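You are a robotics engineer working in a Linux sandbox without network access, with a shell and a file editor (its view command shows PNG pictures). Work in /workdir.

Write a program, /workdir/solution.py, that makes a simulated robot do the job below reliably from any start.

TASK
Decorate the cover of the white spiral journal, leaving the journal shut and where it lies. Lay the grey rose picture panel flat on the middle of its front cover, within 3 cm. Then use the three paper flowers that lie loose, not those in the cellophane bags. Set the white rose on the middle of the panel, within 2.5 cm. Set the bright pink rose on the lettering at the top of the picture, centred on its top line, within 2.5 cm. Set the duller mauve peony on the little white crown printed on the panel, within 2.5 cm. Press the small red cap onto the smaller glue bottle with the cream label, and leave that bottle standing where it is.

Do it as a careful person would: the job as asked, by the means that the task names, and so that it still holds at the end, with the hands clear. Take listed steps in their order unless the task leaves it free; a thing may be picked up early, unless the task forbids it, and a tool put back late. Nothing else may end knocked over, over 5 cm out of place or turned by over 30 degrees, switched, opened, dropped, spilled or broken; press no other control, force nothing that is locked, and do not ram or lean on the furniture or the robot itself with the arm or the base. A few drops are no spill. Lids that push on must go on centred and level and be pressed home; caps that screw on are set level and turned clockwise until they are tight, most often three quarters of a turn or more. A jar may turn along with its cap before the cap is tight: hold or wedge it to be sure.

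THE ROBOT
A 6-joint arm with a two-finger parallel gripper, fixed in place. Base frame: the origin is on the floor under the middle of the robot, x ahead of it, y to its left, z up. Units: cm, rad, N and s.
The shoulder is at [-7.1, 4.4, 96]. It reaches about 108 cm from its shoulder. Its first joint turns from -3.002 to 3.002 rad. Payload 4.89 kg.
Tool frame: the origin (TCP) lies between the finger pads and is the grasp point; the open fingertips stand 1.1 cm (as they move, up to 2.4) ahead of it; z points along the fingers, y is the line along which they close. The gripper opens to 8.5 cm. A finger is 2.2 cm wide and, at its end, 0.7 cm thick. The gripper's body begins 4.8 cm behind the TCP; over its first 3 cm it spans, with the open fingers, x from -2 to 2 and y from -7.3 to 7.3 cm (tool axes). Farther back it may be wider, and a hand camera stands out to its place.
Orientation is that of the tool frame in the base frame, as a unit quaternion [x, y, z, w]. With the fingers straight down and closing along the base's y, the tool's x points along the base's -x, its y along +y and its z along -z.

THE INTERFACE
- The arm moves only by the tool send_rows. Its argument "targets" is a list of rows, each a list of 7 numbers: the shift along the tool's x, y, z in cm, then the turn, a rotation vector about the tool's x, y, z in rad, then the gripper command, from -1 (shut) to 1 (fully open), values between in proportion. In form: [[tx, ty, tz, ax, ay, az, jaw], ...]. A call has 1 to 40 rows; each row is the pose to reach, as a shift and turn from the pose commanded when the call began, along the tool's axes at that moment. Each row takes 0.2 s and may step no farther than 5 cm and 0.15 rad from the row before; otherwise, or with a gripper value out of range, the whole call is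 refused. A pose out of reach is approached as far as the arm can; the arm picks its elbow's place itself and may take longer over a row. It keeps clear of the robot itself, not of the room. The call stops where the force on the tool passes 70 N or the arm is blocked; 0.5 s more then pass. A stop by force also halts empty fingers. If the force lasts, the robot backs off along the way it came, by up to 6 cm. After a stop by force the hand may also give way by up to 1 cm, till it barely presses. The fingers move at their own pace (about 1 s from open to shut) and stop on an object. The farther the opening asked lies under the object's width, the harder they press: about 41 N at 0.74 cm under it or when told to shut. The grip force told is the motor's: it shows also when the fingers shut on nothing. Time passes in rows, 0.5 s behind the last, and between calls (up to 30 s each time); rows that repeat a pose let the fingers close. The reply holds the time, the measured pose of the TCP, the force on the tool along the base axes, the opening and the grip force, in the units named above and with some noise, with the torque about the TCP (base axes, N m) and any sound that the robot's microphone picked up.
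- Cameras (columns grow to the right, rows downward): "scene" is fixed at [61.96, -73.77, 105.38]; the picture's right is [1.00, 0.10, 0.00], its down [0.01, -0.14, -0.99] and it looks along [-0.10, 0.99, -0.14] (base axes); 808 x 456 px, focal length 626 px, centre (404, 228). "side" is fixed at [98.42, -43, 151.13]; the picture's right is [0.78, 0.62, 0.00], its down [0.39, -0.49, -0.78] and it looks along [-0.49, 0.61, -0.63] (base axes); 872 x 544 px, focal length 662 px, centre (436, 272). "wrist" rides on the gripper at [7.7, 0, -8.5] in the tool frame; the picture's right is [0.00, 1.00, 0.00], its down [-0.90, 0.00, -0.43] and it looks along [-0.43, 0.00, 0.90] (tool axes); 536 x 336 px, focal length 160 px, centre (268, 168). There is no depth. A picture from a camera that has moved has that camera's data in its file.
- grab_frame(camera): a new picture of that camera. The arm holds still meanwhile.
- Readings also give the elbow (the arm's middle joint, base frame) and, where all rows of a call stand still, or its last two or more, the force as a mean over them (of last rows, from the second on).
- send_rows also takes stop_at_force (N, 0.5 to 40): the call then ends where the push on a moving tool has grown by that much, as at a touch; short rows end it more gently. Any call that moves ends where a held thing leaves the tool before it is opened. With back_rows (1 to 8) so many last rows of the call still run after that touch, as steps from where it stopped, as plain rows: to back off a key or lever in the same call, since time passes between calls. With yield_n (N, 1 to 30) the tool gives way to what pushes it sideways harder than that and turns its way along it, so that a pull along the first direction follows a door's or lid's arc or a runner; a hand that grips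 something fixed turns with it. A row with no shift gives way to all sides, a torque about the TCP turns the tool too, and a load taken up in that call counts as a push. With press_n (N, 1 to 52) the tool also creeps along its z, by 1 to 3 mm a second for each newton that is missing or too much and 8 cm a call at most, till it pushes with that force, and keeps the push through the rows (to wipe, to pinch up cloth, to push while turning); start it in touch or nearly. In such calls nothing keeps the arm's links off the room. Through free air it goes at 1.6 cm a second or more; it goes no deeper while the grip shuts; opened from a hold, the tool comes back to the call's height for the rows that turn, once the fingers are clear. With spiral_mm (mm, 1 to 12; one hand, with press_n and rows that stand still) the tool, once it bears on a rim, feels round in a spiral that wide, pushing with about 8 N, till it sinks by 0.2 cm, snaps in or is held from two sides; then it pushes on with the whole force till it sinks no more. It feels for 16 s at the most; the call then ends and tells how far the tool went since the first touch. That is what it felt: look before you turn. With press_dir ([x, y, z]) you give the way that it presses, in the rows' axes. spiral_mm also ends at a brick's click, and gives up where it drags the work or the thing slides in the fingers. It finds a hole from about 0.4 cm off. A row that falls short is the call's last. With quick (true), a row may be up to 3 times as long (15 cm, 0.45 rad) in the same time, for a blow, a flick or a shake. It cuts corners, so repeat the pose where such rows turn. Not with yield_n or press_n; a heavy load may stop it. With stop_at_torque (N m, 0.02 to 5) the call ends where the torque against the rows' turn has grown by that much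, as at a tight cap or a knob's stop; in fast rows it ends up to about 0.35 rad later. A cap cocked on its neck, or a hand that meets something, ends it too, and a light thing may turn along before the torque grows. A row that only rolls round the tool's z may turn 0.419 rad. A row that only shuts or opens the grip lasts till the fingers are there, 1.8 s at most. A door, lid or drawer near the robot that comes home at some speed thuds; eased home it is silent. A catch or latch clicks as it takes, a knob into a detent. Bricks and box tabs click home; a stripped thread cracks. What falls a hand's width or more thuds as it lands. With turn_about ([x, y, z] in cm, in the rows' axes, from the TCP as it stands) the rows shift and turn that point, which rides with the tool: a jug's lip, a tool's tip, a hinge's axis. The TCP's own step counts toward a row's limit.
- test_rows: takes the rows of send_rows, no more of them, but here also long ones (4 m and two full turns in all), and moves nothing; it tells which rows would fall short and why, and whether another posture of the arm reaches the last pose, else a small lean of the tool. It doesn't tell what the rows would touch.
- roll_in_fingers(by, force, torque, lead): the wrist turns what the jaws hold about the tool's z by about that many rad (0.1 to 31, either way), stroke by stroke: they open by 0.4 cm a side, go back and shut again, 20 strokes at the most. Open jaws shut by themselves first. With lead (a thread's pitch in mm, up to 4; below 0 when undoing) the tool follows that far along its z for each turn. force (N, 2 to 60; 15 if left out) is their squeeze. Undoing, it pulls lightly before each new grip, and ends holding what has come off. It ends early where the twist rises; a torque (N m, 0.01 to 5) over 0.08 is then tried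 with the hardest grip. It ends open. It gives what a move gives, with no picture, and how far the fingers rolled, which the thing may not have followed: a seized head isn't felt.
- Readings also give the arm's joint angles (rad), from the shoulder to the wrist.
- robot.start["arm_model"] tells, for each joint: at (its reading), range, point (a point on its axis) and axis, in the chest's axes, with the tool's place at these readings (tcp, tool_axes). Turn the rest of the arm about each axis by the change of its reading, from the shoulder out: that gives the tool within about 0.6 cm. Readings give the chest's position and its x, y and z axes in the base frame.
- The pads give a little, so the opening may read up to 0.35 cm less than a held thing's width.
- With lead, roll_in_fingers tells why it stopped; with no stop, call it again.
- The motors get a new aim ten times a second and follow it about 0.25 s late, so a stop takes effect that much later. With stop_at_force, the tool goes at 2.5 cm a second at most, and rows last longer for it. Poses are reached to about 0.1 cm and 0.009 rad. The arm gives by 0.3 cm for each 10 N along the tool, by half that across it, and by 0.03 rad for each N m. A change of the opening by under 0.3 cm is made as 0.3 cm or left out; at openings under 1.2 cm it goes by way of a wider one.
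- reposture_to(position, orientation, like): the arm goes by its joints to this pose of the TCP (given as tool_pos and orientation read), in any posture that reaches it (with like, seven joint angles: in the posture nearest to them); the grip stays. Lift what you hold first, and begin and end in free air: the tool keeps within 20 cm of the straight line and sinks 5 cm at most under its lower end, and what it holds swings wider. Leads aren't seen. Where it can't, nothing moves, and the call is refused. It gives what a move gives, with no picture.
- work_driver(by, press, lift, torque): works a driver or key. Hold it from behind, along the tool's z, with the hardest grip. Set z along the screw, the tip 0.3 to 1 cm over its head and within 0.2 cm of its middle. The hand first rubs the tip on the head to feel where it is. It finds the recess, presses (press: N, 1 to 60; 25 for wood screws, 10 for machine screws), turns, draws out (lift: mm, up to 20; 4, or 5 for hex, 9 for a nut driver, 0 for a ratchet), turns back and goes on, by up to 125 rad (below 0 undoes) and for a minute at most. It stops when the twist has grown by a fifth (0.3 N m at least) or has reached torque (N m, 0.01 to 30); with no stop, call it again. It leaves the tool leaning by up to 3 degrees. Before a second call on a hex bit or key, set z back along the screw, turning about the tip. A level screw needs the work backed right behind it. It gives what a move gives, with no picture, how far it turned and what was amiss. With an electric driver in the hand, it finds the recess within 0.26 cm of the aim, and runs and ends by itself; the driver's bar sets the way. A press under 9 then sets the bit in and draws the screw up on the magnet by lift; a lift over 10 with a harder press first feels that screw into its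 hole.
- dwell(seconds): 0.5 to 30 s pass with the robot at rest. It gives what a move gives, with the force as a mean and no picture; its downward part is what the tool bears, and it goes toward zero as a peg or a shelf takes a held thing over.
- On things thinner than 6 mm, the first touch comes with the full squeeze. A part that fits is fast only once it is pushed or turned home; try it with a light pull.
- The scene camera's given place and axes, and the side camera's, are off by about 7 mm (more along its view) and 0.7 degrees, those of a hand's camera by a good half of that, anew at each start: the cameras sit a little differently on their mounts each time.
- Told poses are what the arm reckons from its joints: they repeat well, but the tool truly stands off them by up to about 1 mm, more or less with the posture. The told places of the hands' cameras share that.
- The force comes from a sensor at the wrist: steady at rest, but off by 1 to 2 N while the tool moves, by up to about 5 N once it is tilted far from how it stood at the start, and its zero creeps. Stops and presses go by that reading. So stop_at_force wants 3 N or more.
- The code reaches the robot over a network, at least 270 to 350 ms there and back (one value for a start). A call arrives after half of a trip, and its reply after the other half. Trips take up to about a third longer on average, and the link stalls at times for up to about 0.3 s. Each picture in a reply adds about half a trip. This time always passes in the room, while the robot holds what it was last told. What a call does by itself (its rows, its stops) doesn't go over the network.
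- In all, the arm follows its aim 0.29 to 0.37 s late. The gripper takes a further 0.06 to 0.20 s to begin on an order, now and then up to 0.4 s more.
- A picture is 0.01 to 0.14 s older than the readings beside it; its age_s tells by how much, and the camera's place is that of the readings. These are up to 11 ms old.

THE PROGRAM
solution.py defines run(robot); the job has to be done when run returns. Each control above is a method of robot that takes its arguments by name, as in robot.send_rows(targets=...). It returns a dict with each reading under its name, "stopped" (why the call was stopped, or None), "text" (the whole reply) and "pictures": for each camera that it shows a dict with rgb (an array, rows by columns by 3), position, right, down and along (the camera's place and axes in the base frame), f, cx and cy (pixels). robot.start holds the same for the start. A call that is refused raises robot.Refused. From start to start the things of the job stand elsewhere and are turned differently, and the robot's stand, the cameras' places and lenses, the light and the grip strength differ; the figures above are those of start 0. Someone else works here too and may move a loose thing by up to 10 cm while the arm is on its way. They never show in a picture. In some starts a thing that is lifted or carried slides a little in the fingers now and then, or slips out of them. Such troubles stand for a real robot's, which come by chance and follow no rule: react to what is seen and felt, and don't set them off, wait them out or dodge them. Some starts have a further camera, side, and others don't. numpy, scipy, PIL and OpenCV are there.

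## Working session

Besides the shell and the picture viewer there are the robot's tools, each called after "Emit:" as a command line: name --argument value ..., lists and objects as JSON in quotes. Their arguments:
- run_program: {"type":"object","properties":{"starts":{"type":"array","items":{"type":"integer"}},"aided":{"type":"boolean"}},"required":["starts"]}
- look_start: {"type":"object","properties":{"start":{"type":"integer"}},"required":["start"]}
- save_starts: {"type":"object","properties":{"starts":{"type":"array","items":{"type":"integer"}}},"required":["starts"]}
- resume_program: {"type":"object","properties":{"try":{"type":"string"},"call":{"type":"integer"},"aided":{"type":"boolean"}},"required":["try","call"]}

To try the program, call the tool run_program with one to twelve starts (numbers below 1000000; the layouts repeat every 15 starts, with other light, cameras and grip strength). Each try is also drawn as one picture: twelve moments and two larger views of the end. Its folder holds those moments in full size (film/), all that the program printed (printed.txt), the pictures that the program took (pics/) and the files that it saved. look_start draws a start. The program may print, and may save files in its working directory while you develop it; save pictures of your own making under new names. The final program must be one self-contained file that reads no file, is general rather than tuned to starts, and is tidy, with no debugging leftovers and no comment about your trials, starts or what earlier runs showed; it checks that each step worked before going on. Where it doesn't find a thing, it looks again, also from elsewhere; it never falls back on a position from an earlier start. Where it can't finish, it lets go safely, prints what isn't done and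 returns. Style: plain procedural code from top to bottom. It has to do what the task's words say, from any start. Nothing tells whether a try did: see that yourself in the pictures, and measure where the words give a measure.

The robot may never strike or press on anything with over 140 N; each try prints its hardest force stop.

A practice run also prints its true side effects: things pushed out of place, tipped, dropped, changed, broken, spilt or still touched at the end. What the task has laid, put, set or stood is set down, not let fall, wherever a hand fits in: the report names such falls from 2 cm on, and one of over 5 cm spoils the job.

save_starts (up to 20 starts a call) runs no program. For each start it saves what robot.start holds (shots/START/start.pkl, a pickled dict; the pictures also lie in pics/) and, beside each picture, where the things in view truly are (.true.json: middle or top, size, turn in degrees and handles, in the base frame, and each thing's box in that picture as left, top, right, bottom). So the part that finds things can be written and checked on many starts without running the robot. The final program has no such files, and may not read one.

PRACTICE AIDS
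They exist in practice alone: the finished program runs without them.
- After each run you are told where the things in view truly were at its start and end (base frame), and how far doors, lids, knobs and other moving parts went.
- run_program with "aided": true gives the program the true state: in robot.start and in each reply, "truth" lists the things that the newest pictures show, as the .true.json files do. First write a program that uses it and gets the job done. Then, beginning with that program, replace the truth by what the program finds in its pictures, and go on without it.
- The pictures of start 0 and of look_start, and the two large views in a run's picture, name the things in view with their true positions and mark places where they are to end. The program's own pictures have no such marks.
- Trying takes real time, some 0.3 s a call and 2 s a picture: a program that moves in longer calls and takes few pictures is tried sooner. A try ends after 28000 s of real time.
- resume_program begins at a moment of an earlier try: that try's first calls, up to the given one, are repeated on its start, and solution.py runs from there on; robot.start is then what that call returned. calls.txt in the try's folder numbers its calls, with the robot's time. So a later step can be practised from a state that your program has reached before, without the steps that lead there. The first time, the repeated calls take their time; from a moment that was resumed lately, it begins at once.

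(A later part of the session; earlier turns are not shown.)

Emit:
run_program --starts '[1,2,3,4,5,6]' --aided true

```text
start 1: the program ran to its end; ended at 756 s after 497 calls; force stops 0; side effects: none; picture: runs/034_start1/film.png
truly, at the start (base frame, cm): rose picture panel middle [48.9, 52.2, 75.1], turned -90.0 degrees; front of the white journal top [96.0, 21.2, 77.0], turned -90.0 degrees; full-blown white paper rose middle [82.9, 37.5, 76.0], turned -90.0 degrees; full-blown pink paper rose middle [83.7, 40.8, 76.0], turned -90.0 degrees; back of the picture panel, along its top edge top [54.3, 52.2, 75.0], turned 90.0 degrees; paper peony middle [70.7, 38.3, 76.0], turned -90.0 degrees; lower right corner of the picture panel top [45.3, 49.4, 75.1], turned -90.0 degrees; paper glue bottle middle [41.4, 13.4, 80.6], turned -144.0 degrees; white card offcut middle [57.5, 58.0, 75.0], its own corners [[57.2, 63.0, 75.0], [56.5, 53.0, 75.0], [57.9, 53.0, 75.0], [58.6, 62.9, 75.0]], 100% lying open; black card offcut middle [61.5, 57.0, 75.0], its own corners [[59.5, 62.1, 75.0], [61.8, 51.5, 75.0], [63.5, 51.9, 75.0], [61.3, 62.5, 75.0]], 100% lying open; card sheet middle [70.9, 21.1, 75.2], its own corners [[56.7, 31.8, 75.2], [57.2, 9.8, 75.2], [85.2, 10.4, 75.2], [84.6, 32.4, 75.2]], 100% lying open
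truly, at the end (base frame, cm): rose picture panel middle [96.7, 21.5, 77.1], turned -89.0 degrees; front of the white journal top [96.0, 21.2, 77.0], turned -90.0 degrees; full-blown white paper rose middle [97.2, 21.5, 78.0], turned -127.0 degrees; full-blown pink paper rose middle [101.5, 21.5, 78.0], turned 165.0 degrees; back of the picture panel, along its top edge top [102.0, 21.5, 77.0], turned 91.0 degrees; paper peony middle [93.9, 17.2, 78.0], turned -76.0 degrees; lower right corner of the picture panel top [93.1, 18.6, 77.2], turned -89.0 degrees; paper glue bottle middle [41.4, 13.5, 80.6], turned -144.0 degrees; red nozzle cap middle [41.4, 13.5, 85.7], turned -69.0 degrees; card sheet middle [70.9, 21.1, 75.2], its own corners [[56.7, 31.8, 75.2], [57.2, 9.8, 75.2], [85.2, 10.4, 75.2], [84.6, 32.4, 75.2]], 100% lying open; ivory paper rosebud middle [70.6, -2.6, 75.7], turned -12.0 degrees; small pale pink paper rose middle [72.8, -2.2, 75.9], turned -120.0 degrees; small pale pink paper rose middle [71.6, -5.1, 75.9], turned 89.0 degrees; gold stud middle [65.1, -12.9, 75.4], turned -90.0 degrees; small pale pink paper rose middle [74.6, -1.2, 76.4], turned 119.0 degrees; pale pink paper rosebud middle [73.9, -4.2, 75.8], turned 155.0 degrees
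truly, parts that move: white journal cover turns from 0 (shut) to 180 (open) degrees: -0 at the start, -0 to -0 on the way, -0 at the end; first chipboard page of the white journal turns from 0 (shut) to 180 (open) degrees: -0 at the start, -0 to -0 on the way, -0 at the end; second chipboard page of the white journal turns from 0 (shut) to 180 (open) degrees: -0 at the start, -0 to -0 on the way, -0 at the end; third chipboard page of the white journal turns from 0 (shut) to 180 (open) degrees: -0 at the start, -0 to -0 on the way, -0 at the end; fourth chipboard page of the white journal turns from 0 (shut) to 180 (open) degrees: -0 at the start, -0 to -0 on the way, -0 at the end; fifth chipboard page of the white journal turns from 0 (shut) to 180 (open) degrees: -0 at the start, -0 to -0 on the way, -0 at the end; sixth chipboard page of the white journal turns from 0 (shut) to 180 (open) degrees: -0 at the start, -0 to -0 on the way, -0 at the end; seventh chipboard page of the white journal turns from 0 (shut) to 180 (open) degrees: -0 at the start, -0 to -0 on the way, -0 at the end
Trouble: the white rose is not in the fingers
Trouble: the pink rose is not in the fingers
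Trouble: the mauve peony is not between the fingers
Trouble: the mauve peony is not in the fingers
All done.

start 2: the program ran to its end; ended at 461 s after 290 calls; force stops 0; side effects: none; picture: runs/034_start2/film.png
truly, at the start (base frame, cm): rose picture panel middle [28.0, 51.2, 75.1], turned -90.0 degrees; front of the white journal top [91.0, 21.2, 77.0], turned -90.0 degrees; full-blown white paper rose middle [77.9, 37.5, 76.0], turned -90.0 degrees; full-blown pink paper rose middle [78.7, 40.8, 76.0], turned -90.0 degrees; back of the picture panel, along its top edge top [33.4, 51.2, 75.0], turned 90.0 degrees; paper peony middle [54.1, 40.5, 76.0], turned -90.0 degrees; lower right corner of the picture panel top [24.4, 48.4, 75.1], turned -90.0 degrees; paper glue bottle middle [30.9, -14.9, 80.6], turned -172.0 degrees; white card offcut middle [52.5, 58.0, 75.0], its own corners [[52.2, 63.0, 75.0], [51.5, 53.1, 75.0], [52.9, 53.0, 75.0], [53.6, 62.9, 75.0]], 100% lying open
truly, at the end (base frame, cm): rose picture panel middle [92.3, 21.3, 77.1], turned -89.0 degrees; front of the white journal top [91.0, 21.2, 77.0], turned -90.0 degrees; full-blown white paper rose middle [92.7, 21.2, 78.0], turned -97.0 degrees; full-blown pink paper rose middle [97.2, 21.5, 78.0], turned -169.0 degrees; back of the picture panel, along its top edge top [97.7, 21.3, 77.0], turned 91.0 degrees; paper peony middle [89.0, 17.1, 78.0], turned -90.0 degrees; lower right corner of the picture panel top [88.7, 18.4, 77.2], turned -89.0 degrees; paper glue bottle middle [30.9, -14.9, 80.6], turned -172.0 degrees; red nozzle cap middle [30.9, -14.9, 85.7], turned -121.0 degrees; tacky glue bottle middle [67.0, -28.0, 81.5], turned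 85.0 degrees; ivory paper rosebud middle [65.6, -2.6, 75.7], turned -12.0 degrees; small pale pink paper rose middle [66.6, -5.1, 75.9], turned 89.0 degrees; bone folder middle [54.5, -43.3, 75.2], turned 82.0 degrees
truly, parts that move: white journal cover turns from 0 (shut) to 180 (open) degrees: -0 at the start, -0 to -0 on the way, -0 at the end; first chipboard page of the white journal turns from 0 (shut) to 180 (open) degrees: -0 at the start, -0 to -0 on the way, -0 at the end; second chipboard page of the white journal turns from 0 (shut) to 180 (open) degrees: -0 at the start, -0 to -0 on the way, -0 at the end; third chipboard page of the white journal turns from 0 (shut) to 180 (open) degrees: -0 at the start, -0 to -0 on the way, -0 at the end; fourth chipboard page of the white journal turns from 0 (shut) to 180 (open) degrees: -0 at the start, -0 to -0 on the way, -0 at the end; fifth chipboard page of the white journal turns from 0 (shut) to 180 (open) degrees: -0 at the start, -0 to -0 on the way, -0 at the end; sixth chipboard page of the white journal turns from 0 (shut) to 180 (open) degrees: -0 at the start, -0 to -0 on the way, -0 at the end; seventh chipboard page of the white journal turns from 0 (shut) to 180 (open) degrees: -0 at the start, -0 to -0 on the way, -0 at the end
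All done.

start 3: the program ran to its end; ended at 453 s after 302 calls; force stops 0; side effects: none; picture: runs/034_start3/film.png
truly, at the start (base frame, cm): rose picture panel middle [44.3, 57.8, 75.1], turned -90.0 degrees; front of the white journal top [96.0, 26.2, 77.0], turned -90.0 degrees; full-blown white paper rose middle [82.9, 42.5, 76.0], turned -90.0 degrees; full-blown pink paper rose middle [83.7, 45.8, 76.0], turned -90.0 degrees; back of the picture panel, along its top edge top [49.7, 57.8, 75.0], turned 90.0 degrees; paper peony middle [68.7, 44.0, 76.0], turned -90.0 degrees; lower right corner of the picture panel top [40.7, 55.0, 75.1], turned -90.0 degrees; paper glue bottle middle [33.7, 17.9, 80.6], turned -131.0 degrees; red nozzle cap middle [49.0, 0.0, 76.4], turned -90.0 degrees; ivory paper rosebud middle [70.6, 2.4, 75.7], turned -12.0 degrees; small pale pink paper rose middle [71.6, -0.1, 75.9], turned 89.0 degrees; small pale pink paper rose middle [72.8, 2.8, 75.9], turned -120.0 degrees; small pale pink paper rose middle [74.6, 3.8, 76.4], turned 119.0 degrees; pale pink paper rosebud middle [73.9, 0.8, 75.8], turned 155.0 degrees; small pale pink paper rose middle [75.0, -1.2, 75.9], turned 96.0 degrees; medium pale pink paper rose middle [76.0, 1.6, 76.0], turned -117.0 degrees
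truly, at the end (base frame, cm): rose picture panel middle [95.9, 26.5, 77.1], turned -90.0 degrees; front of the white journal top [96.0, 26.2, 77.0], turned -90.0 degrees; full-blown white paper rose middle [96.3, 26.5, 78.0], turned -127.0 degrees; full-blown pink paper rose middle [101.0, 26.5, 78.0], turned 179.0 degrees; back of the picture panel, along its top edge top [101.3, 26.4, 77.0], turned 90.0 degrees; paper peony middle [92.6, 22.0, 78.0], turned -89.0 degrees; lower right corner of the picture panel top [92.3, 23.7, 77.2], turned -90.0 degrees; paper glue bottle middle [33.7, 18.0, 80.6], turned -131.0 degrees; red nozzle cap middle [33.7, 18.0, 85.7], turned -57.0 degrees
truly, parts that move: white journal cover turns from 0 (shut) to 180 (open) degrees: -0 at the start, -0 to -0 on the way, -0 at the end; first chipboard page of the white journal turns from 0 (shut) to 180 (open) degrees: -0 at the start, -0 to -0 on the way, -0 at the end; second chipboard page of the white journal turns from 0 (shut) to 180 (open) degrees: -0 at the start, -0 to -0 on the way, -0 at the end; third chipboard page of the white journal turns from 0 (shut) to 180 (open) degrees: -0 at the start, -0 to -0 on the way, -0 at the end; fourth chipboard page of the white journal turns from 0 (shut) to 180 (open) degrees: -0 at the start, -0 to -0 on the way, -0 at the end; fifth chipboard page of the white journal turns from 0 (shut) to 180 (open) degrees: -0 at the start, -0 to -0 on the way, -0 at the end; sixth chipboard page of the white journal turns from 0 (shut) to 180 (open) degrees: -0 at the start, -0 to -0 on the way, -0 at the end; seventh chipboard page of the white journal turns from 0 (shut) to 180 (open) degrees: -0 at the start, -0 to -0 on the way, -0 at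 the end
All done.

start 4: the program ran to its end; ended at 600 s after 386 calls; force stops 0; side effects: none; picture: runs/034_start4/film.png
truly, at the start (base frame, cm): rose picture panel middle [44.6, 53.1, 75.1], turned -90.0 degrees; front of the white journal top [96.0, 21.2, 77.0], turned -90.0 degrees; full-blown white paper rose middle [82.9, 37.5, 76.0], turned -90.0 degrees; full-blown pink paper rose middle [83.7, 40.8, 76.0], turned -90.0 degrees; back of the picture panel, along its top edge top [50.0, 53.1, 75.0], turned 90.0 degrees; paper peony middle [72.9, 37.6, 76.0], turned -90.0 degrees; lower right corner of the picture panel top [41.0, 50.3, 75.1], turned -90.0 degrees; paper glue bottle middle [52.8, 13.9, 80.6], turned 124.0 degrees; red nozzle cap middle [49.0, -5.0, 76.4], turned -90.0 degrees; card sheet middle [70.9, 21.1, 75.2], its own corners [[56.7, 31.8, 75.2], [57.2, 9.8, 75.2], [85.2, 10.4, 75.2], [84.6, 32.4, 75.2]], 100% lying open; ivory paper rosebud middle [70.6, -2.6, 75.7], turned -12.0 degrees; small pale pink paper rose middle [72.8, -2.2, 75.9], turned -120.0 degrees; small pale pink paper rose middle [74.6, -1.2, 76.4], turned 119.0 degrees; small pale pink paper rose middle [71.6, -5.1, 75.9], turned 89.0 degrees; small ivory paper rose middle [76.3, -0.4, 75.8], turned 30.0 degrees; pale pink paper rosebud middle [73.9, -4.2, 75.8], turned 155.0 degrees
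truly, at the end (base frame, cm): rose picture panel middle [96.1, 21.4, 77.1], turned -90.0 degrees; front of the white journal top [96.0, 21.2, 77.0], turned -90.0 degrees; full-blown white paper rose middle [96.4, 21.5, 78.0], turned -129.0 degrees; full-blown pink paper rose middle [101.1, 21.5, 78.0], turned -170.0 degrees; back of the picture panel, along its top edge top [101.5, 21.4, 77.0], turned 90.0 degrees; paper peony middle [91.5, 17.6, 78.0], turned -130.0 degrees; lower right corner of the picture panel top [92.5, 18.6, 77.2], turned -90.0 degrees; paper glue bottle middle [52.9, 14.0, 80.6], turned 124.0 degrees; red nozzle cap middle [52.9, 14.0, 85.7], turned -74.0 degrees; card sheet middle [70.9, 21.1, 75.2], its own corners [[56.7, 31.8, 75.2], [57.2, 9.8, 75.2], [85.2, 10.4, 75.2], [84.6, 32.4, 75.2]], 100% lying open; ivory paper rosebud middle [70.6, -2.6, 75.7], turned -12.0 degrees; small pale pink paper rose middle [72.8, -2.2, 75.9], turned -120.0 degrees; small pale pink paper rose middle [74.6, -1.2, 76.4], turned 119.0 degrees; small pale pink paper rose middle [71.6, -5.1, 75.9], turned 89.0 degrees; craft mat middle [79.2, 15.9, 75.1], turned -90.0 degrees; small ivory paper rose middle [76.3, -0.4, 75.8], turned 30.0 degrees
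truly, parts that move: white journal cover turns from 0 (shut) to 180 (open) degrees: -0 at the start, -0 to -0 on the way, -0 at the end; first chipboard page of the white journal turns from 0 (shut) to 180 (open) degrees: -0 at the start, -0 to -0 on the way, -0 at the end; second chipboard page of the white journal turns from 0 (shut) to 180 (open) degrees: -0 at the start, -0 to -0 on the way, -0 at the end; third chipboard page of the white journal turns from 0 (shut) to 180 (open) degrees: -0 at the start, -0 to -0 on the way, -0 at the end; fourth chipboard page of the white journal turns from 0 (shut) to 180 (open) degrees: -0 at the start, -0 to -0 on the way, -0 at the end; fifth chipboard page of the white journal turns from 0 (shut) to 180 (open) degrees: -0 at the start, -0 to -0 on the way, -0 at the end; sixth chipboard page of the white journal turns from 0 (shut) to 180 (open) degrees: -0 at the start, -0 to -0 on the way, -0 at the end; seventh chipboard page of the white journal turns from 0 (shut) to 180 (open) degrees: -0 at the start, -0 to -0 on the way, -0 at the end
Trouble: the mauve peony is not in the fingers
Trouble: the mauve peony is not between the fingers
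All done.

start 5: the program ran to its end; ended at 639 s after 428 calls; force stops 0; side effects: none; picture: runs/034_start5/film.png
truly, at the start (base frame, cm): rose picture panel middle [37.9, 53.4, 75.1], turned -90.0 degrees; front of the white journal top [91.0, 21.2, 77.0], turned -90.0 degrees; full-blown white paper rose middle [77.9, 37.5, 76.0], turned -90.0 degrees; full-blown pink paper rose middle [78.7, 40.8, 76.0], turned -90.0 degrees; back of the picture panel, along its top edge top [43.3, 53.4, 75.0], turned 90.0 degrees; paper peony middle [62.3, 39.9, 76.0], turned -90.0 degrees; lower right corner of the picture panel top [34.3, 50.6, 75.1], turned -90.0 degrees; paper glue bottle middle [47.9, 2.6, 80.6], turned 63.0 degrees; tacky glue bottle middle [67.0, -28.0, 81.5], turned 85.0 degrees; lamp shade middle [89.2, -21.5, 106.4], turned to 0.0 degrees (shut -35.0, open 20.0); red nozzle cap middle [44.0, -5.0, 76.4], turned -90.0 degrees; small pale pink paper rose middle [66.6, -5.1, 75.9], turned 89.0 degrees; ivory paper rosebud middle [65.6, -2.6, 75.7], turned -12.0 degrees; small pale pink paper rose middle [70.0, -6.2, 75.9], turned 96.0 degrees; small pale pink paper rose middle [67.8, -2.2, 75.9], turned -120.0 degrees; small pale pink paper rose middle [69.6, -1.2, 76.4], turned 119.0 degrees
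truly, at the end (base frame, cm): rose picture panel middle [91.7, 21.0, 77.1], turned -88.0 degrees; front of the white journal top [91.0, 21.2, 77.0], turned -90.0 degrees; full-blown white paper rose middle [92.2, 20.9, 78.0], turned -97.0 degrees; full-blown pink paper rose middle [96.9, 21.3, 78.0], turned -179.0 degrees; back of the picture panel, along its top edge top [97.1, 21.2, 77.0], turned 92.0 degrees; paper peony middle [88.4, 16.6, 78.0], turned -90.0 degrees; lower right corner of the picture panel top [88.2, 18.1, 77.2], turned -88.0 degrees; paper glue bottle middle [48.0, 2.6, 80.6], turned 63.0 degrees; red nozzle cap middle [48.0, 2.6, 85.7], turned -146.0 degrees; ivory paper rosebud middle [65.6, -2.6, 75.7], turned -12.0 degrees; small pale pink paper rose middle [66.6, -5.1, 75.9], turned 89.0 degrees; small pale pink paper rose middle [67.8, -2.2, 75.9], turned -120.0 degrees; small pale pink paper rose middle [69.6, -1.2, 76.4], turned 119.0 degrees; small ivory paper rose middle [71.3, -0.4, 75.8], turned 30.0 degrees; small pale pink paper rose middle [70.0, -6.2, 75.9], turned 96.0 degrees; medium pale pink paper rose middle [71.0, -3.4, 76.0], turned -117.0 degrees
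truly, parts that move: lamp shade turns from -35 (shut) to 20 (open) degrees: 0 at the start, 0 to 0 on the way, 0 at the end; white journal cover turns from 0 (shut) to 180 (open) degrees: -0 at the start, -0 to -0 on the way, -0 at the end; first chipboard page of the white journal turns from 0 (shut) to 180 (open) degrees: -0 at the start, -0 to -0 on the way, -0 at the end; second chipboard page of the white journal turns from 0 (shut) to 180 (open) degrees: -0 at the start, -0 to -0 on the way, -0 at the end; third chipboard page of the white journal turns from 0 (shut) to 180 (open) degrees: -0 at the start, -0 to -0 on the way, -0 at the end; fourth chipboard page of the white journal turns from 0 (shut) to 180 (open) degrees: -0 at the start, -0 to -0 on the way, -0 at the end; fifth chipboard page of the white journal turns from 0 (shut) to 180 (open) degrees: -0 at the start, -0 to -0 on the way, -0 at the end; sixth chipboard page of the white journal turns from 0 (shut) to 180 (open) degrees: -0 at the start, -0 to -0 on the way, -0 at the end
Trouble: the pink rose is not in the fingers
Trouble: the pink rose is not in the fingers
All done.

start 6: the program ran to its end; ended at 463 s after 293 calls; force stops 0; side effects: none; picture: runs/034_start6/film.png
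truly, at the start (base frame, cm): rose picture panel middle [41.0, 52.8, 75.1], turned -90.0 degrees; front of the white journal top [96.0, 21.2, 77.0], turned -90.0 degrees; full-blown white paper rose middle [82.9, 37.5, 76.0], turned -90.0 degrees; full-blown pink paper rose middle [83.7, 40.8, 76.0], turned -90.0 degrees; back of the picture panel, along its top edge top [46.4, 52.8, 75.0], turned 90.0 degrees; paper peony middle [64.4, 36.9, 76.0], turned -90.0 degrees; lower right corner of the picture panel top [37.4, 50.0, 75.1], turned -90.0 degrees; paper glue bottle middle [36.1, 0.0, 80.6], turned -90.0 degrees; card sheet middle [70.9, 21.1, 75.2], its own corners [[56.7, 31.8, 75.2], [57.2, 9.8, 75.2], [85.2, 10.4, 75.2], [84.6, 32.4, 75.2]], 100% lying open; red nozzle cap middle [49.0, -5.0, 76.4], turned -90.0 degrees; craft mat middle [79.2, 15.9, 75.1], turned -90.0 degrees; ivory paper rosebud middle [70.6, -2.6, 75.7], turned -12.0 degrees; lace border strip middle [80.2, 13.0, 75.3], its own corners [[82.9, 18.4, 75.3], [74.4, 11.7, 75.3], [77.5, 7.7, 75.3], [86.0, 14.4, 75.3]], 100% lying open; small pale pink paper rose middle [74.6, -1.2, 76.4], turned 119.0 degrees; small pale pink paper rose middle [72.8, -2.2, 75.9], turned -120.0 degrees; small ivory paper rose middle [76.3, -0.4, 75.8], turned 30.0 degrees
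truly, at the end (base frame, cm): rose picture panel middle [96.1, 21.5, 77.1], turned -90.0 degrees; front of the white journal top [96.0, 21.2, 77.0], turned -90.0 degrees; full-blown white paper rose middle [96.6, 21.2, 78.0], turned -122.0 degrees; full-blown pink paper rose middle [101.2, 21.5, 78.0], turned -179.0 degrees; back of the picture panel, along its top edge top [101.5, 21.4, 77.0], turned 90.0 degrees; paper peony middle [92.5, 17.0, 78.0], turned -90.0 degrees; lower right corner of the picture panel top [92.4, 18.7, 77.2], turned -90.0 degrees; paper glue bottle middle [36.2, -0.1, 80.6], turned -90.0 degrees; red nozzle cap middle [36.2, -0.1, 85.7], turned 152.0 degrees; ivory paper rosebud middle [70.6, -2.6, 75.7], turned -12.0 degrees; small pale pink paper rose middle [71.6, -5.1, 75.9], turned 89.0 degrees; small pale pink paper rose middle [72.8, -2.2, 75.9], turned -120.0 degrees
truly, parts that move: white journal cover turns from 0 (shut) to 180 (open) degrees: -0 at the start, -0 to -0 on the way, -0 at the end; second chipboard page of the white journal turns from 0 (shut) to 180 (open) degrees: -0 at the start, -0 to -0 on the way, -0 at the end; third chipboard page of the white journal turns from 0 (shut) to 180 (open) degrees: -0 at the start, -0 to -0 on the way, -0 at the end; fourth chipboard page of the white journal turns from 0 (shut) to 180 (open) degrees: -0 at the start, -0 to -0 on the way, -0 at the end; fifth chipboard page of the white journal turns from 0 (shut) to 180 (open) degrees: -0 at the start, -0 to -0 on the way, -0 at the end; sixth chipboard page of the white journal turns from 0 (shut) to 180 (open) degrees: -0 at the start, -0 to -0 on the way, -0 at the end; seventh chipboard page of the white journal turns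 from 0 (shut) to 180 (open) degrees: -0 at the start, -0 to -0 on the way, -0 at the end; eighth chipboard page of the white journal turns from 0 (shut) to 180 (open) degrees: -0 at the start, -0 to -0 on the way, -0 at the end
All done.
```

```bash
cd /workdir/runs; grep -v -E "^ +[0-9]+ +(head|spots|cap \[)" 034_start1/dev.txt | cut -c1-190 | sed -n '20,200p'
```

```text
  137    hold panel [76.33 27.8  85.2 ] 0.11 16.5 TRUE [82.4, 26.1, 82.3] yaw -119.0 tilt 25 foot 79.3
  142    hold panel [85.24 20.32 85.15] 0.11 17.4 TRUE [91.4, 21.6, 82.2] yaw -91.0 tilt 25 foot 79.2
  145    hold panel [91.25 20.22 85.14] 0.11 17.2 TRUE [97.4, 21.5, 82.2] yaw -91.0 tilt 25 foot 79.2
  149    hold panel [91.24 20.22 82.78] 0.15 17.1 TRUE [97.4, 21.6, 80.0] yaw -90.0 tilt 24 foot 77.0
  184  panel 0.82 [96.69 21.42] 0.9
  184   white rose [([82.9, 37.5], 0.49), ([82.9, 37.5], 0.48), ([82.9, 37.4], 0.64)] of 3
  201  grasp white rose [82.94 37.44 77.96] 53 [0.7, -0.6, 0.2] TRUE [82.9, 37.5, 76.0] yaw -90.0 tilt 0 foot 75.2
  208    close 3.25 0.0 3.19
  214    close 2.93 0.4 2.89
  220    close 2.61 3.5 2.62
  228    close 2.76 2.0 2.74
  232    hold white rose [82.95 37.43 78.06] 2.74 0.9 TRUE [83.1, 37.4, 76.0] yaw -89.0 tilt 0 foot 75.2
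  234 STOP [82.95 37.44 82.36] 2.7 0.1 stopped in row 3: the held thing left the tool; the commanded pose is now the measured one
  244    LOST white rose [82.95 37.44 82.35] 2.36 0.2 TRUE [83.1, 37.6, 76.0] yaw -86.0 tilt 0 foot 75.2
  244 TROUBLE the white rose is not in the fingers
  271  change 0.03 [] far 0.03
  271  goal [96.99 21.43] TRUE [83.1, 37.6, 76.0] yaw -86.0 tilt 0 foot 75.2
  281   white rose [([83.0, 37.6], 0.48), ([83.1, 37.4], 0.6)] of 2
  293  grasp white rose [83.01 37.4  77.93] 53 [0.1, 0.0, 0.5] TRUE [83.1, 37.6, 76.0] yaw -86.0 tilt 0 foot 75.2
  300    close 3.25 0.1 3.27
  305    close 2.93 0.9 2.85
  309    hold white rose [83.01 37.4  77.97] 2.85 1.0 TRUE [83.3, 37.4, 76.0] yaw -86.0 tilt 1 foot 75.2
  322    hold white rose [83.02 37.39 82.31] 2.62 1.5 TRUE [83.3, 37.5, 80.3] yaw -86.0 tilt 1 foot 79.5
  330    hold white rose [96.53 21.38 82.73] 2.62 1.2 TRUE [96.9, 21.3, 80.8] yaw -125.0 tilt 7 foot 79.7
  337    hold white rose [96.59 21.31 80.43] 2.62 1.5 TRUE [97.0, 21.3, 78.5] yaw -125.0 tilt 7 foot 77.4
  353  change 0.65 [[97.2, 21.5]] far 0.02
  353  goal [96.99 21.43] TRUE [97.2, 21.5, 78.0] yaw -127.0 tilt 0 foot 77.2
  353   pink rose [([83.7, 40.7], 0.41), ([83.8, 40.7], 0.49), ([83.7, 40.6], 0.56)] of 3
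  371  grasp pink rose [83.72 40.67 78.01] 85 [-0.1, -0.3, 0.4] TRUE [83.8, 40.9, 76.0] yaw -92.0 tilt 0 foot 75.2
  378    close 3.21 0.1 3.23
  384    close 2.89 0.9 2.81
  388    hold pink rose [83.7  40.67 78.02] 2.81 0.7 TRUE [83.7, 41.0, 76.0] yaw -96.0 tilt 1 foot 75.2
  395    hold pink rose [83.7  40.63 82.33] 2.81 0.7 TRUE [83.7, 41.0, 80.3] yaw -96.0 tilt 1 foot 79.5
  398 STOP [97.82 24.67 82.88] 2.77 0.1 stopped in row 9: the held thing left the tool; the commanded pose is now the measured one
  408    LOST pink rose [97.82 24.7  82.9 ] 2.43 0.1 TRUE [90.1, 35.1, 76.0] yaw -154.0 tilt 0 foot 75.2
  408 TROUBLE the pink rose is not in the fingers
  429  change 0.02 [] far 0.02
  429  goal [101.58  21.5 ] TRUE [90.1, 35.1, 76.0] yaw -154.0 tilt 0 foot 75.2
  438   pink rose [([90.1, 35.0], 0.72), ([90.1, 35.0], 0.74)] of 2
  450  grasp pink rose [90.1  34.96 78.05] 47 [0.3, -0.2, -0.1] TRUE [90.1, 35.1, 76.0] yaw -154.0 tilt 0 foot 75.2
  457    close 3.21 0.1 3.23
  464    close 2.89 0.3 2.89
  470    close 2.57 1.5 2.58
  474    hold pink rose [90.1  34.95 78.12] 2.58 1.3 TRUE [90.2, 34.9, 76.0] yaw -155.0 tilt 0 foot 75.2
  481    hold pink rose [90.13 34.95 82.36] 2.58 1.5 TRUE [90.2, 34.9, 80.2] yaw -155.0 tilt 0 foot 79.4
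  488    hold pink rose [100.66  21.28  83.11] 2.58 1.3 TRUE [101.3, 21.4, 81.1] yaw 170.0 tilt 18 foot 79.7
  495    hold pink rose [100.65  21.31  80.72] 2.58 1.4 TRUE [101.3, 21.4, 78.7] yaw 170.0 tilt 18 foot 77.3
  509  change 0.76 [[101.5, 21.8]] far 0.04
  509  goal [101.58  21.5 ] TRUE [101.5, 21.5, 78.0] yaw 165.0 tilt 0 foot 77.2
  509   mauve peony [([70.8, 40.2], 0.81), ([70.8, 40.1], 0.73), ([70.7, 40.1], 0.58), ([70.7, 40.1], 0.82)] of 4
  524 TROUBLE the mauve peony is not between the fingers
  530   mauve peony [([62.2, 42.5], 0.8), ([62.2, 42.5], 0.85)] of 2
  542  grasp mauve peony [62.16 42.56 77.99] -17 [0.1, -0.5, -0.1] TRUE [62.4, 40.8, 76.0] yaw -85.0 tilt 0 foot 75.2
  549    close 2.85 0.1 2.89
  555    close 2.53 0.3 2.51
  562    close 2.21 2.2 2.89
  568    hold mauve peony [62.13 42.55 78.14] 2.51 6.9 TRUE [62.2, 40.7, 76.1] yaw -86.0 tilt 0 foot 75.2
  570 STOP [62.15 42.54 82.04] 2.24 0.1 stopped in row 3: the held thing left the tool; the commanded pose is now the measured one
  580    LOST mauve peony [62.16 42.55 82.05] 1.94 0.1 TRUE [62.5, 40.7, 76.1] yaw -83.0 tilt 0 foot 75.2
  580 TROUBLE the mauve peony is not in the fingers
  602  change 0.08 [] far 0.08
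  602  goal [93.37 18.97] TRUE [62.5, 40.7, 76.1] yaw -83.0 tilt 0 foot 75.2
  612   mauve peony [([62.4, 42.4], 0.62), ([62.3, 42.4], 0.83)] of 2
  624  grasp mauve peony [62.36 42.39 78.02] -17 [0.6, -0.3, 0.1] TRUE [62.5, 40.7, 76.1] yaw -83.0 tilt 0 foot 75.2
  631    close 2.85 0.1 2.81
  637    close 2.53 0.6 2.51
  644    close 2.21 4.9 2.55
  652    close 2.36 2.3 2.36
  656    hold mauve peony [62.33 42.39 78.15] 2.36 1.7 TRUE [62.7, 40.5, 76.1] yaw -77.0 tilt 1 foot 75.2
  663    hold mauve peony [62.31 42.37 82.32] 2.36 1.1 TRUE [62.7, 40.5, 80.2] yaw -77.0 tilt 1 foot 79.4
  671    hold mauve peony [93.3  19.   82.79] 2.36 1.6 TRUE [93.7, 17.2, 80.7] yaw -76.0 tilt 1 foot 79.8
  678    hold mauve peony [93.45 18.99 80.4 ] 2.36 0.7 TRUE [93.8, 17.1, 78.3] yaw -77.0 tilt 1 foot 77.4
  688  change 0.47 [[93.6, 19.2]] far 0.03
  688  goal [93.37 18.97] TRUE [93.9, 17.2, 78.0] yaw -76.0 tilt 0 foot 77.2
  688   bottle 0.40 [41.6 13.4] 4.0 next 0.22
  704  cap at [49.06390821 -5.08963136 75.35568397] TRUE [49.0, -5.0, 76.4] yaw -90.0 tilt 0 foot 75.0
  714    hold cap [49.04 -5.02 77.82] 1.03 23.3 TRUE [49.0, -5.0, 76.4] yaw -97.0 tilt 0 foot 75.0
  719    hold cap [49.03 -5.06 93.88] 1.03 23.7 TRUE [49.0, -5.0, 92.4] yaw -97.0 tilt 1 foot 91.0
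  732   bottle 0.34 [41.6 13.8] 3.0 next 0.07
  732  bottle axis [41.48 13.35] 0.026 TRUE [41.4, 13.4, 80.6] yaw -144.0 tilt 0 foot 75.0
  736    hold cap [41.48 13.37 90.64] 0.99 23.6 TRUE [41.4, 13.4, 89.1] yaw -69.0 tilt 1 foot 87.7
  736   bottle 0.16 [41.5 12.9] 1.0 next 0.00
  739  cap touch [41.49 13.36 87.21] [0.8, 0.1, -0.1] True TRUE [41.5, 13.4, 85.7] yaw -69.0 tilt 1 foot 84.3
  741  cap press [41.54 13.38 87.22] [-0.5, 0.6, 7.8] 0.99 False
  753  capped [41.39771428 13.45568808 84.97949081] TRUE [41.4, 13.5, 85.7] yaw -69.0 tilt 0 foot 84.2 TRUE [41.4, 13.5, 80.6] yaw -144.0 tilt 0 foot 75.0
```

```bash
cd /workdir/runs; for s in 4 5; do echo == $s; grep -v -E "^ +[0-9]+ +(head|spots|cap \[|bottle|cover|edge|hold panel|touch|slid|panel)" 034_start$s/dev.txt | cut -c1-170 | grep -v "^ *[0-9]* cal" ; done
```

```text
== 4
  181   white rose [([82.8, 37.7], 0.49), ([82.8, 37.6], 0.51), ([82.9, 37.5], 0.67)] of 3
  198  grasp white rose [82.86 37.62 77.96] 53 [-0.2, -0.3, -0.1] TRUE [82.9, 37.5, 76.0] yaw -90.0 tilt 0 foot 75.2
  205    close 3.25 0.1 3.2
  211    close 2.93 0.2 2.91
  217    close 2.61 1.9 2.62
  221    hold white rose [82.87 37.71 77.99] 2.62 2.0 TRUE [83.0, 37.5, 76.0] yaw -90.0 tilt 0 foot 75.2
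  228    hold white rose [82.86 37.69 82.24] 2.62 1.3 TRUE [83.0, 37.5, 80.3] yaw -90.0 tilt 0 foot 79.4
  237    hold white rose [96.22 21.46 82.81] 2.62 1.6 TRUE [96.3, 21.2, 80.8] yaw -129.0 tilt 5 foot 79.8
  244    hold white rose [96.23 21.45 80.37] 2.62 1.7 TRUE [96.3, 21.2, 78.4] yaw -129.0 tilt 5 foot 77.4
  257  change 0.67 [[96.3, 21.7]] far 0.04
  257  goal [96.38 21.49] TRUE [96.4, 21.5, 78.0] yaw -129.0 tilt 0 foot 77.2
  257   pink rose [([83.7, 40.9], 0.42), ([83.7, 40.8], 0.5), ([83.8, 40.8], 0.54)] of 3
  275  grasp pink rose [83.77 40.82 77.92] 88 [-0.3, -0.1, 0.1] TRUE [83.7, 40.8, 76.0] yaw -90.0 tilt 0 foot 75.2
  282    close 3.21 0.4 3.23
  288    close 2.89 1.0 2.88
  292    hold pink rose [83.75 40.82 77.94] 2.88 1.0 TRUE [83.8, 40.8, 76.0] yaw -93.0 tilt 1 foot 75.2
  294 STOP [83.75 40.83 80.84] 2.88 0.3 stopped in row 3: the held thing left the tool; the commanded pose is now the measured one
  298    hold pink rose [83.75 40.83 80.85] 2.88 0.6 TRUE [83.8, 40.8, 78.9] yaw -94.0 tilt 0 foot 78.1
  305    hold pink rose [83.73 40.81 82.3 ] 2.88 0.9 TRUE [83.8, 40.8, 80.3] yaw -94.0 tilt 0 foot 79.5
  314    hold pink rose [100.24  21.27  82.98] 2.88 0.7 TRUE [100.8, 21.4, 81.1] yaw -169.0 tilt 16 foot 79.8
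  321    hold pink rose [100.24  21.3   80.5 ] 2.88 0.8 TRUE [100.8, 21.4, 78.6] yaw -169.0 tilt 16 foot 77.4
  334  change 0.73 [[101.0, 21.7]] far 0.04
  334  goal [100.98  21.49] TRUE [101.1, 21.5, 78.0] yaw -170.0 tilt 0 foot 77.2
  334   mauve peony [([73.1, 39.8], 0.78), ([73.0, 39.5], 0.68), ([73.0, 39.5], 0.57), ([73.0, 39.5], 0.77)] of 4
  352  grasp mauve peony [72.97 39.51 77.98] 118 [-0.1, -0.6, 0.0] TRUE [72.9, 37.6, 76.0] yaw -90.0 tilt 0 foot 75.2
  359    close 2.85 0.1 2.82
  366    close 2.53 0.2 2.53
  371    close 2.21 1.8 2.24
  376    hold mauve peony [72.96 39.5  78.  ] 2.24 2.1 TRUE [73.0, 37.7, 76.1] yaw -89.0 tilt 0 foot 75.2
  383    hold mauve peony [72.92 39.5  82.27] 2.24 1.6 TRUE [73.0, 37.7, 80.3] yaw -89.0 tilt 0 foot 79.5
  386 STOP [86.78 25.23 82.62] 2.11 0.0 stopped in row 8: the held thing left the tool; the commanded pose is now the measured one
  396    LOST mauve peony [86.76 25.24 82.63] 1.82 0.1 TRUE [80.5, 28.9, 76.1] yaw -123.0 tilt 0 foot 75.2
  396 TROUBLE the mauve peony is not in the fingers
  420  change 0.03 [] far 0.03
  420  goal [92.73 19.09] TRUE [80.5, 28.9, 76.1] yaw -123.0 tilt 0 foot 75.2
  430   mauve peony [([81.5, 30.6], 1.0), ([81.5, 30.8], 1.0)] of 2
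  439 TROUBLE the mauve peony is not between the fingers
  450  change 0.03 [] far 0.03
  450  goal [92.73 19.09] TRUE [80.5, 28.9, 76.1] yaw -123.0 tilt 0 foot 75.2
  460   mauve peony [([81.5, 30.6], 1.0), ([81.4, 30.8], 0.97)] of 2
  470  grasp mauve peony [81.49 30.64 77.95] 22 [-0.2, -0.5, 0.0] TRUE [80.5, 28.9, 76.1] yaw -123.0 tilt 0 foot 75.2
  478    close 2.85 0.0 2.85
  484    close 2.53 0.1 2.56
  490    close 2.21 1.6 2.24
  494    hold mauve peony [81.46 30.65 77.97] 2.24 1.7 TRUE [80.4, 29.0, 76.1] yaw -125.0 tilt 0 foot 75.2
  501    hold mauve peony [81.49 30.64 82.26] 2.24 2.4 TRUE [80.4, 29.0, 80.4] yaw -125.0 tilt 0 foot 79.5
  509    hold mauve peony [92.71 19.05 82.63] 2.24 2.1 TRUE [91.6, 17.4, 80.8] yaw -125.0 tilt 1 foot 79.9
  516    hold mauve peony [92.74 19.06 80.22] 2.24 1.9 TRUE [91.7, 17.5, 78.3] yaw -125.0 tilt 0 foot 77.5
  527  change 0.47 [[92.9, 19.3]] far 0.03
  527  goal [92.73 19.09] TRUE [91.5, 17.6, 78.0] yaw -130.0 tilt 0 foot 77.2
  544  cap at [49.00846209 -4.94032874 75.40649137] TRUE [49.0, -5.0, 76.4] yaw -90.0 tilt 0 foot 75.0
  557    hold cap [48.98 -4.87 77.81] 1.02 26.8 TRUE [49.0, -4.9, 76.4] yaw -98.0 tilt 0 foot 75.0
  562    hold cap [48.97 -4.88 93.83] 1.02 26.5 TRUE [49.0, -4.9, 92.4] yaw -98.0 tilt 0 foot 91.0
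  579    hold cap [52.83 13.96 90.6 ] 0.96 26.6 TRUE [52.9, 13.9, 88.7] yaw -74.0 tilt 0 foot 87.3
  583  cap touch [52.83 13.96 87.58] [-0.2, -0.5, -0.7] True TRUE [52.9, 14.0, 85.7] yaw -74.0 tilt 0 foot 84.3
  585  cap press [52.83 14.   87.56] [-0.6, 0.4, 7.3] 0.96 False
  597  capped [52.85793636 14.0642339  85.04218002] TRUE [52.9, 14.0, 85.7] yaw -74.0 tilt 0 foot 84.2 TRUE [52.9, 14.0, 80.6] yaw 124.0 tilt 0 foot 75.0
== 5
  206   white rose [([77.7, 37.6], 0.55), ([77.8, 37.7], 0.43), ([77.9, 37.6], 0.49), ([77.9, 37.5], 0.63)] of 5
  221  grasp white rose [77.81 37.58 77.91] 52 [-0.2, -0.4, 0.8] TRUE [77.9, 37.5, 76.0] yaw -90.0 tilt 0 foot 75.2
  228    close 3.25 0.0 3.24
  234    close 2.93 0.7 2.95
  239    close 2.61 2.0 2.68
  243    hold white rose [77.81 37.58 77.94] 2.68 2.5 TRUE [77.9, 37.5, 76.0] yaw -90.0 tilt 1 foot 75.2
  250    hold white rose [77.8  37.63 82.32] 2.68 1.8 TRUE [78.0, 37.5, 80.4] yaw -90.0 tilt 1 foot 79.5
  258    hold white rose [91.96 21.03 82.63] 2.68 2.2 TRUE [92.1, 20.9, 80.7] yaw -99.0 tilt 1 foot 79.8
  264    hold white rose [91.95 21.05 80.23] 2.68 1.8 TRUE [92.1, 20.9, 78.3] yaw -99.0 tilt 1 foot 77.4
  279  change 0.73 [[92.1, 21.0]] far 0.04
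  279  goal [91.98 21.04] TRUE [92.2, 20.9, 78.0] yaw -97.0 tilt 0 foot 77.2
  279   pink rose [([78.6, 40.9], 0.48), ([78.6, 40.8], 0.35), ([78.7, 40.8], 0.46), ([78.7, 40.8], 0.52)] of 4
  296  grasp pink rose [78.64 40.89 78.02] 86 [0.3, -0.4, 0.7] TRUE [78.7, 40.8, 76.0] yaw -90.0 tilt 0 foot 75.2
  303    close 3.21 0.5 3.24
  308    close 2.89 1.2 2.88
  313    hold pink rose [78.64 40.88 77.94] 2.88 1.7 TRUE [78.7, 40.8, 76.0] yaw -93.0 tilt 0 foot 75.2
  315 STOP [78.7  40.84 82.38] 2.83 0.1 stopped in row 3: the held thing left the tool; the commanded pose is now the measured one
  325    LOST pink rose [78.71 40.84 82.38] 2.52 0.1 TRUE [78.6, 40.7, 76.0] yaw -108.0 tilt 0 foot 75.2
  325 TROUBLE the pink rose is not in the fingers
  351  change 0.02 [] far 0.02
  351  goal [96.58 21.2 ] TRUE [78.6, 40.7, 76.0] yaw -108.0 tilt 0 foot 75.2
  360   pink rose [([78.5, 40.7], 0.58), ([78.5, 40.6], 0.66)] of 2
  372  grasp pink rose [78.46 40.61 77.95] 83 [0.0, -0.7, 0.6] TRUE [78.6, 40.7, 76.0] yaw -108.0 tilt 0 foot 75.2
  378    close 3.21 0.0 3.24
  384    close 2.89 0.4 2.95
  390    close 2.57 2.3 2.56
  394    hold pink rose [78.47 40.61 77.98] 2.56 2.3 TRUE [78.6, 40.8, 76.0] yaw -112.0 tilt 2 foot 75.2
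  401    hold pink rose [78.43 40.63 82.31] 2.56 2.6 TRUE [78.5, 40.7, 80.4] yaw -112.0 tilt 2 foot 79.5
  404 STOP [96.37 21.05 82.71] 2.44 0.1 stopped in row 9: the held thing left the tool; the commanded pose is now the measured one
  414    LOST pink rose [96.36 21.06 82.71] 2.11 0.2 TRUE [95.7, 22.8, 78.0] yaw -172.0 tilt 0 foot 77.2
  414 TROUBLE the pink rose is not in the fingers
  435  change 0.71 [[95.4, 23.0]] far 0.38
  435  goal [96.58 21.2 ] TRUE [95.7, 22.8, 78.0] yaw -172.0 tilt 0 foot 77.2
  448  grasp pink rose [95.28 23.   79.93] 14 [0.2, -0.1, 1.0] TRUE [95.7, 22.8, 78.0] yaw -172.0 tilt 0 foot 77.2
  454    close 3.21 0.0 3.19
  460    close 2.89 0.5 2.92
  466    close 2.57 1.9 2.64
  470    hold pink rose [95.26 23.   79.98] 2.64 1.5 TRUE [95.7, 23.0, 78.0] yaw -177.0 tilt 2 foot 77.1
  477    hold pink rose [95.27 22.91 82.29] 2.59 1.9 TRUE [95.7, 22.9, 80.2] yaw -178.0 tilt 4 foot 79.3
  483    hold pink rose [96.38 21.24 82.73] 2.59 2.2 TRUE [96.8, 21.2, 80.7] yaw -180.0 tilt 4 foot 79.7
  490    hold pink rose [96.38 21.21 80.37] 2.59 1.7 TRUE [96.8, 21.2, 78.3] yaw -179.0 tilt 5 foot 77.3
  503  change 0.76 [[96.7, 21.6]] far 0.05
  503  goal [96.58 21.2 ] TRUE [96.9, 21.3, 78.0] yaw -179.0 tilt 0 foot 77.2
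  503   mauve peony [([62.3, 41.9], 0.7), ([62.2, 41.7], 0.71)] of 2
  518  grasp mauve peony [62.21 41.8  78.  ] 37 [0.2, 0.3, 0.0] TRUE [62.3, 39.9, 76.0] yaw -90.0 tilt 0 foot 75.2
  525    close 2.85 0.1 2.88
  531    close 2.53 0.9 2.56
  536    hold mauve peony [62.2  41.8  78.02] 2.56 1.0 TRUE [62.3, 39.9, 76.1] yaw -90.0 tilt 0 foot 75.2
  542    hold mauve peony [62.19 41.8  82.27] 2.56 1.1 TRUE [62.2, 39.9, 80.3] yaw -90.0 tilt 0 foot 79.4
  551    hold mauve peony [88.5  18.56 82.68] 2.56 1.0 TRUE [88.5, 16.7, 80.7] yaw -90.0 tilt 0 foot 79.9
  557    hold mauve peony [88.42 18.56 80.27] 2.56 0.9 TRUE [88.5, 16.7, 78.3] yaw -90.0 tilt 0 foot 77.5
  569  change 0.48 [[88.6, 18.7]] far 0.04
  569  goal [88.42 18.52] TRUE [88.4, 16.6, 78.0] yaw -90.0 tilt 0 foot 77.2
  582  cap at [43.98097435 -4.96188895 75.69609461] TRUE [44.0, -5.0, 76.4] yaw -90.0 tilt 0 foot 75.0
  593    hold cap [44.02 -5.02 77.79] 1.03 24.5 TRUE [44.0, -5.0, 76.4] yaw -87.0 tilt 0 foot 75.0
  598    hold cap [43.9  -4.97 93.84] 1.03 24.6 TRUE [43.9, -4.9, 92.4] yaw -87.0 tilt 1 foot 90.9
  619    hold cap [47.94  2.68 90.61] 0.92 24.3 TRUE [48.0, 2.7, 88.6] yaw -146.0 tilt 0 foot 87.2
  623  cap touch [47.89  2.6  87.65] [-0.1, 0.4, 0.0] True TRUE [48.0, 2.6, 85.8] yaw -146.0 tilt 0 foot 84.3
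  624  cap press [47.91  2.58 87.61] [-1.4, 1.0, 6.8] 0.92 False
  637  capped [47.96147851  2.6060376  85.23769501] TRUE [48.0, 2.6, 85.7] yaw -146.0 tilt 0 foot 84.2 TRUE [48.0, 2.6, 80.6] yaw 63.0 tilt 0 foot 75.0
```

```bash
cd /workdir/runs; grep -h -E "close|LOST|STOP" 034_start[236]/dev.txt | cut -c1-120; grep -h "hold mauve" 034_start[236]/dev.txt | cut -c1-150
```

```text
  187    close 3.25 0.1 3.19
  193    close 2.93 0.8 2.93
  199    close 2.61 1.5 2.6
  266    close 3.21 0.1 3.25
  272    close 2.89 0.5 2.89
  278    close 2.57 2.1 2.6
  344    close 2.85 0.3 2.83
  349    close 2.53 1.1 2.53
  191    close 3.25 0.1 3.27
  197    close 2.93 0.7 2.91
  203    close 2.61 1.6 2.67
  263    close 3.21 0.1 3.24
  270    close 2.89 0.2 2.91
  276    close 2.57 1.3 2.61
  336    close 2.85 0.5 2.85
  342    close 2.53 1.0 2.55
  186    close 3.25 0.1 3.33
  192    close 2.93 0.5 2.92
  198    close 2.61 2.4 2.52
  261    close 3.21 0.1 3.2
  268    close 2.89 0.4 2.92
  274    close 2.57 0.9 2.65
  337    close 2.85 0.1 2.86
  344    close 2.53 0.7 2.55
  350    close 2.21 2.2 2.24
  354    hold mauve peony [54.04 42.4  78.08] 2.53 1.1 TRUE [54.1, 40.5, 76.0] yaw -90.0 tilt 0 foot 75.2
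  361    hold mauve peony [54.01 42.39 82.3 ] 2.53 0.9 TRUE [54.1, 40.5, 80.2] yaw -90.0 tilt 0 foot 79.4
  371    hold mauve peony [88.95 18.92 82.73] 2.53 1.5 TRUE [89.0, 17.0, 80.7] yaw -90.0 tilt 0 foot 79.8
  378    hold mauve peony [88.89 19.01 80.37] 2.53 0.9 TRUE [88.9, 17.1, 78.3] yaw -90.0 tilt 1 foot 77.5
  351    hold mauve peony [68.7  45.76 78.04] 2.28 2.2 TRUE [68.7, 43.9, 76.0] yaw -90.0 tilt 0 foot 75.2
  358    hold mauve peony [68.73 45.77 82.26] 2.28 1.7 TRUE [68.8, 43.9, 80.3] yaw -90.0 tilt 0 foot 79.4
  368    hold mauve peony [92.49 23.79 82.74] 2.28 1.8 TRUE [92.5, 22.0, 80.7] yaw -90.0 tilt 1 foot 79.8
  374    hold mauve peony [92.67 23.86 80.32] 2.28 2.1 TRUE [92.7, 22.0, 78.3] yaw -90.0 tilt 1 foot 77.4
  354    hold mauve peony [64.39 38.63 77.98] 2.24 1.8 TRUE [64.3, 36.8, 76.0] yaw -91.0 tilt 0 foot 75.2
  361    hold mauve peony [64.41 38.65 82.23] 2.24 2.5 TRUE [64.3, 36.8, 80.3] yaw -91.0 tilt 0 foot 79.5
  370    hold mauve peony [92.64 18.88 82.64] 2.24 1.9 TRUE [92.6, 17.1, 80.7] yaw -89.0 tilt 3 foot 79.7
  377    hold mauve peony [92.63 18.87 80.26] 2.24 1.3 TRUE [92.7, 17.1, 78.4] yaw -89.0 tilt 3 foot 77.3
```

```bash
cd /workdir/runs; grep -H -E "LOST" */dev.txt | cut -c1-170; echo; grep -l "cap is not in" */printed.txt; grep -E "^ +[0-9]+ +head" 034_start4/dev.txt | tail -7
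```

```text
018_start19/dev.txt:  118    LOST panel [58.87 50.44 84.57] 0.0 22.6 TRUE [62.0, 51.3, 75.2] yaw -81.0 tilt 1 foot 75.0
018_start21/dev.txt:  346    LOST mauve peony [92.97 19.   80.05] 2.52 0.7 TRUE [93.0, 17.2, 78.3] yaw -89.0 tilt 0 foot 77.4
018_start23/dev.txt:  223    LOST white rose [89.39 24.52 82.48] 2.52 0.0 TRUE [84.7, 30.3, 76.0] yaw -82.0 tilt 0 foot 75.2
018_start24/dev.txt:  225    LOST white rose [83.88 35.12 82.28] 2.27 0.0 TRUE [83.5, 33.9, 76.0] yaw -60.0 tilt 0 foot 75.2
018_start24/dev.txt:  296    LOST white rose [95.61 22.1  82.62] 3.04 0.1 TRUE [91.4, 26.5, 78.0] yaw -73.0 tilt 0 foot 77.1
029_start19/dev.txt:  122    LOST panel [42.15 32.97 84.02] 0.0 21.7 TRUE [48.3, 34.7, 75.1] yaw -94.0 tilt 0 foot 75.0
030_start18/dev.txt:  137    LOST panel [76.62 26.55 85.09] 0.0 28.0 TRUE [83.1, 27.6, 76.6] yaw -94.0 tilt 10 foot 75.2
031_start13/dev.txt:  136    LOST panel [40.72 28.5  84.35] 0.0 35.6 TRUE [47.9, 27.7, 75.2] yaw -107.0 tilt 1 foot 75.0
031_start18/dev.txt:  138    LOST panel [73.27 24.93 85.06] 0.0 30.8 TRUE [81.4, 27.2, 76.4] yaw -88.0 tilt 9 foot 75.2
031_start23/dev.txt:  117    LOST panel [42.7  27.59 83.96] 0.0 28.2 TRUE [48.1, 31.9, 75.1] yaw -101.0 tilt 0 foot 75.0
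031_start23/dev.txt:  248    LOST panel [61.61 23.47 84.98] 0.0 31.7 TRUE [70.3, 22.6, 75.3] yaw -108.0 tilt 0 foot 75.2
032_start12/dev.txt:  135    LOST panel [45.75 36.11 84.59] 0.0 28.6 TRUE [54.3, 35.3, 75.3] yaw -106.0 tilt 0 foot 75.2
032_start18/dev.txt:  142    LOST panel [73.39 24.27 85.03] 0.0 30.5 TRUE [85.9, 28.8, 77.0] yaw -79.0 tilt 12 foot 75.3
032_start19/dev.txt:  137    LOST panel [68.94 22.11 85.12] 0.0 21.1 TRUE [79.8, 23.4, 76.3] yaw -101.0 tilt 7 foot 75.2
032_start23/dev.txt:  130    LOST panel [61.62 21.53 84.95] 0.0 29.6 TRUE [68.6, 20.7, 75.3] yaw -103.0 tilt 0 foot 75.2
032_start23/dev.txt:  342    LOST panel [69.34 22.47 85.03] 0.0 30.5 TRUE [77.4, 18.2, 75.3] yaw -115.0 tilt 0 foot 75.2
033_start12/dev.txt:  142    LOST panel [71.28 23.49 85.21] 0.0 28.9 TRUE [80.0, 25.9, 76.9] yaw -97.0 tilt 12 foot 75.2
033_start13/dev.txt:  148    LOST panel [65.84 25.42 85.21] 0.0 35.4 TRUE [72.7, 25.1, 75.3] yaw -101.0 tilt 0 foot 75.2
033_start19/dev.txt:  136    LOST panel [68.74 27.05 85.07] 0.0 20.8 TRUE [79.7, 26.0, 76.3] yaw -110.0 tilt 7 foot 75.2
033_start23/dev.txt:  107    LOST panel [41.92 28.1  84.06] 0.0 28.4 TRUE [45.9, 33.9, 75.1] yaw -93.0 tilt 0 foot 75.0
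033_start23/dev.txt:  226    LOST panel [72.89 18.76 85.17] 0.0 31.3 TRUE [81.5, 19.7, 76.4] yaw -99.0 tilt 8 foot 75.2
034_start1/dev.txt:  244    LOST white rose [82.95 37.44 82.35] 2.36 0.2 TRUE [83.1, 37.6, 76.0] yaw -86.0 tilt 0 foot 75.2
034_start1/dev.txt:  408    LOST pink rose [97.82 24.7  82.9 ] 2.43 0.1 TRUE [90.1, 35.1, 76.0] yaw -154.0 tilt 0 foot 75.2
034_start1/dev.txt:  580    LOST mauve peony [62.16 42.55 82.05] 1.94 0.1 TRUE [62.5, 40.7, 76.1] yaw -83.0 tilt 0 foot 75.2
034_start4/dev.txt:  396    LOST mauve peony [86.76 25.24 82.63] 1.82 0.1 TRUE [80.5, 28.9, 76.1] yaw -123.0 tilt 0 foot 75.2
034_start5/dev.txt:  325    LOST pink rose [78.71 40.84 82.38] 2.52 0.1 TRUE [78.6, 40.7, 76.0] yaw -108.0 tilt 0 foot 75.2
034_start5/dev.txt:  414    LOST pink rose [96.36 21.06 82.71] 2.11 0.2 TRUE [95.7, 22.8, 78.0] yaw -172.0 tilt 0 foot 77.2

017_start18/printed.txt
017_start19/printed.txt
  350    head (array([-0.14,  0.04]), 1.49, 1.0, 1.09)
  352    head (array([-0.19,  0.02]), 1.5, 1.0, 1.09)
  436    head (array([-0.08, -0.28]), 1.32, 0.94, 1.13)
  439    head None
  465    head (array([-0.09, -0.16]), 1.35, 1.0, 1.12)
  468    head (array([ 0.33, -0.02]), 1.35, 0.88, 1.14)
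  470    head (array([0.27, 0.03]), 1.55, 0.66, 1.26)
```

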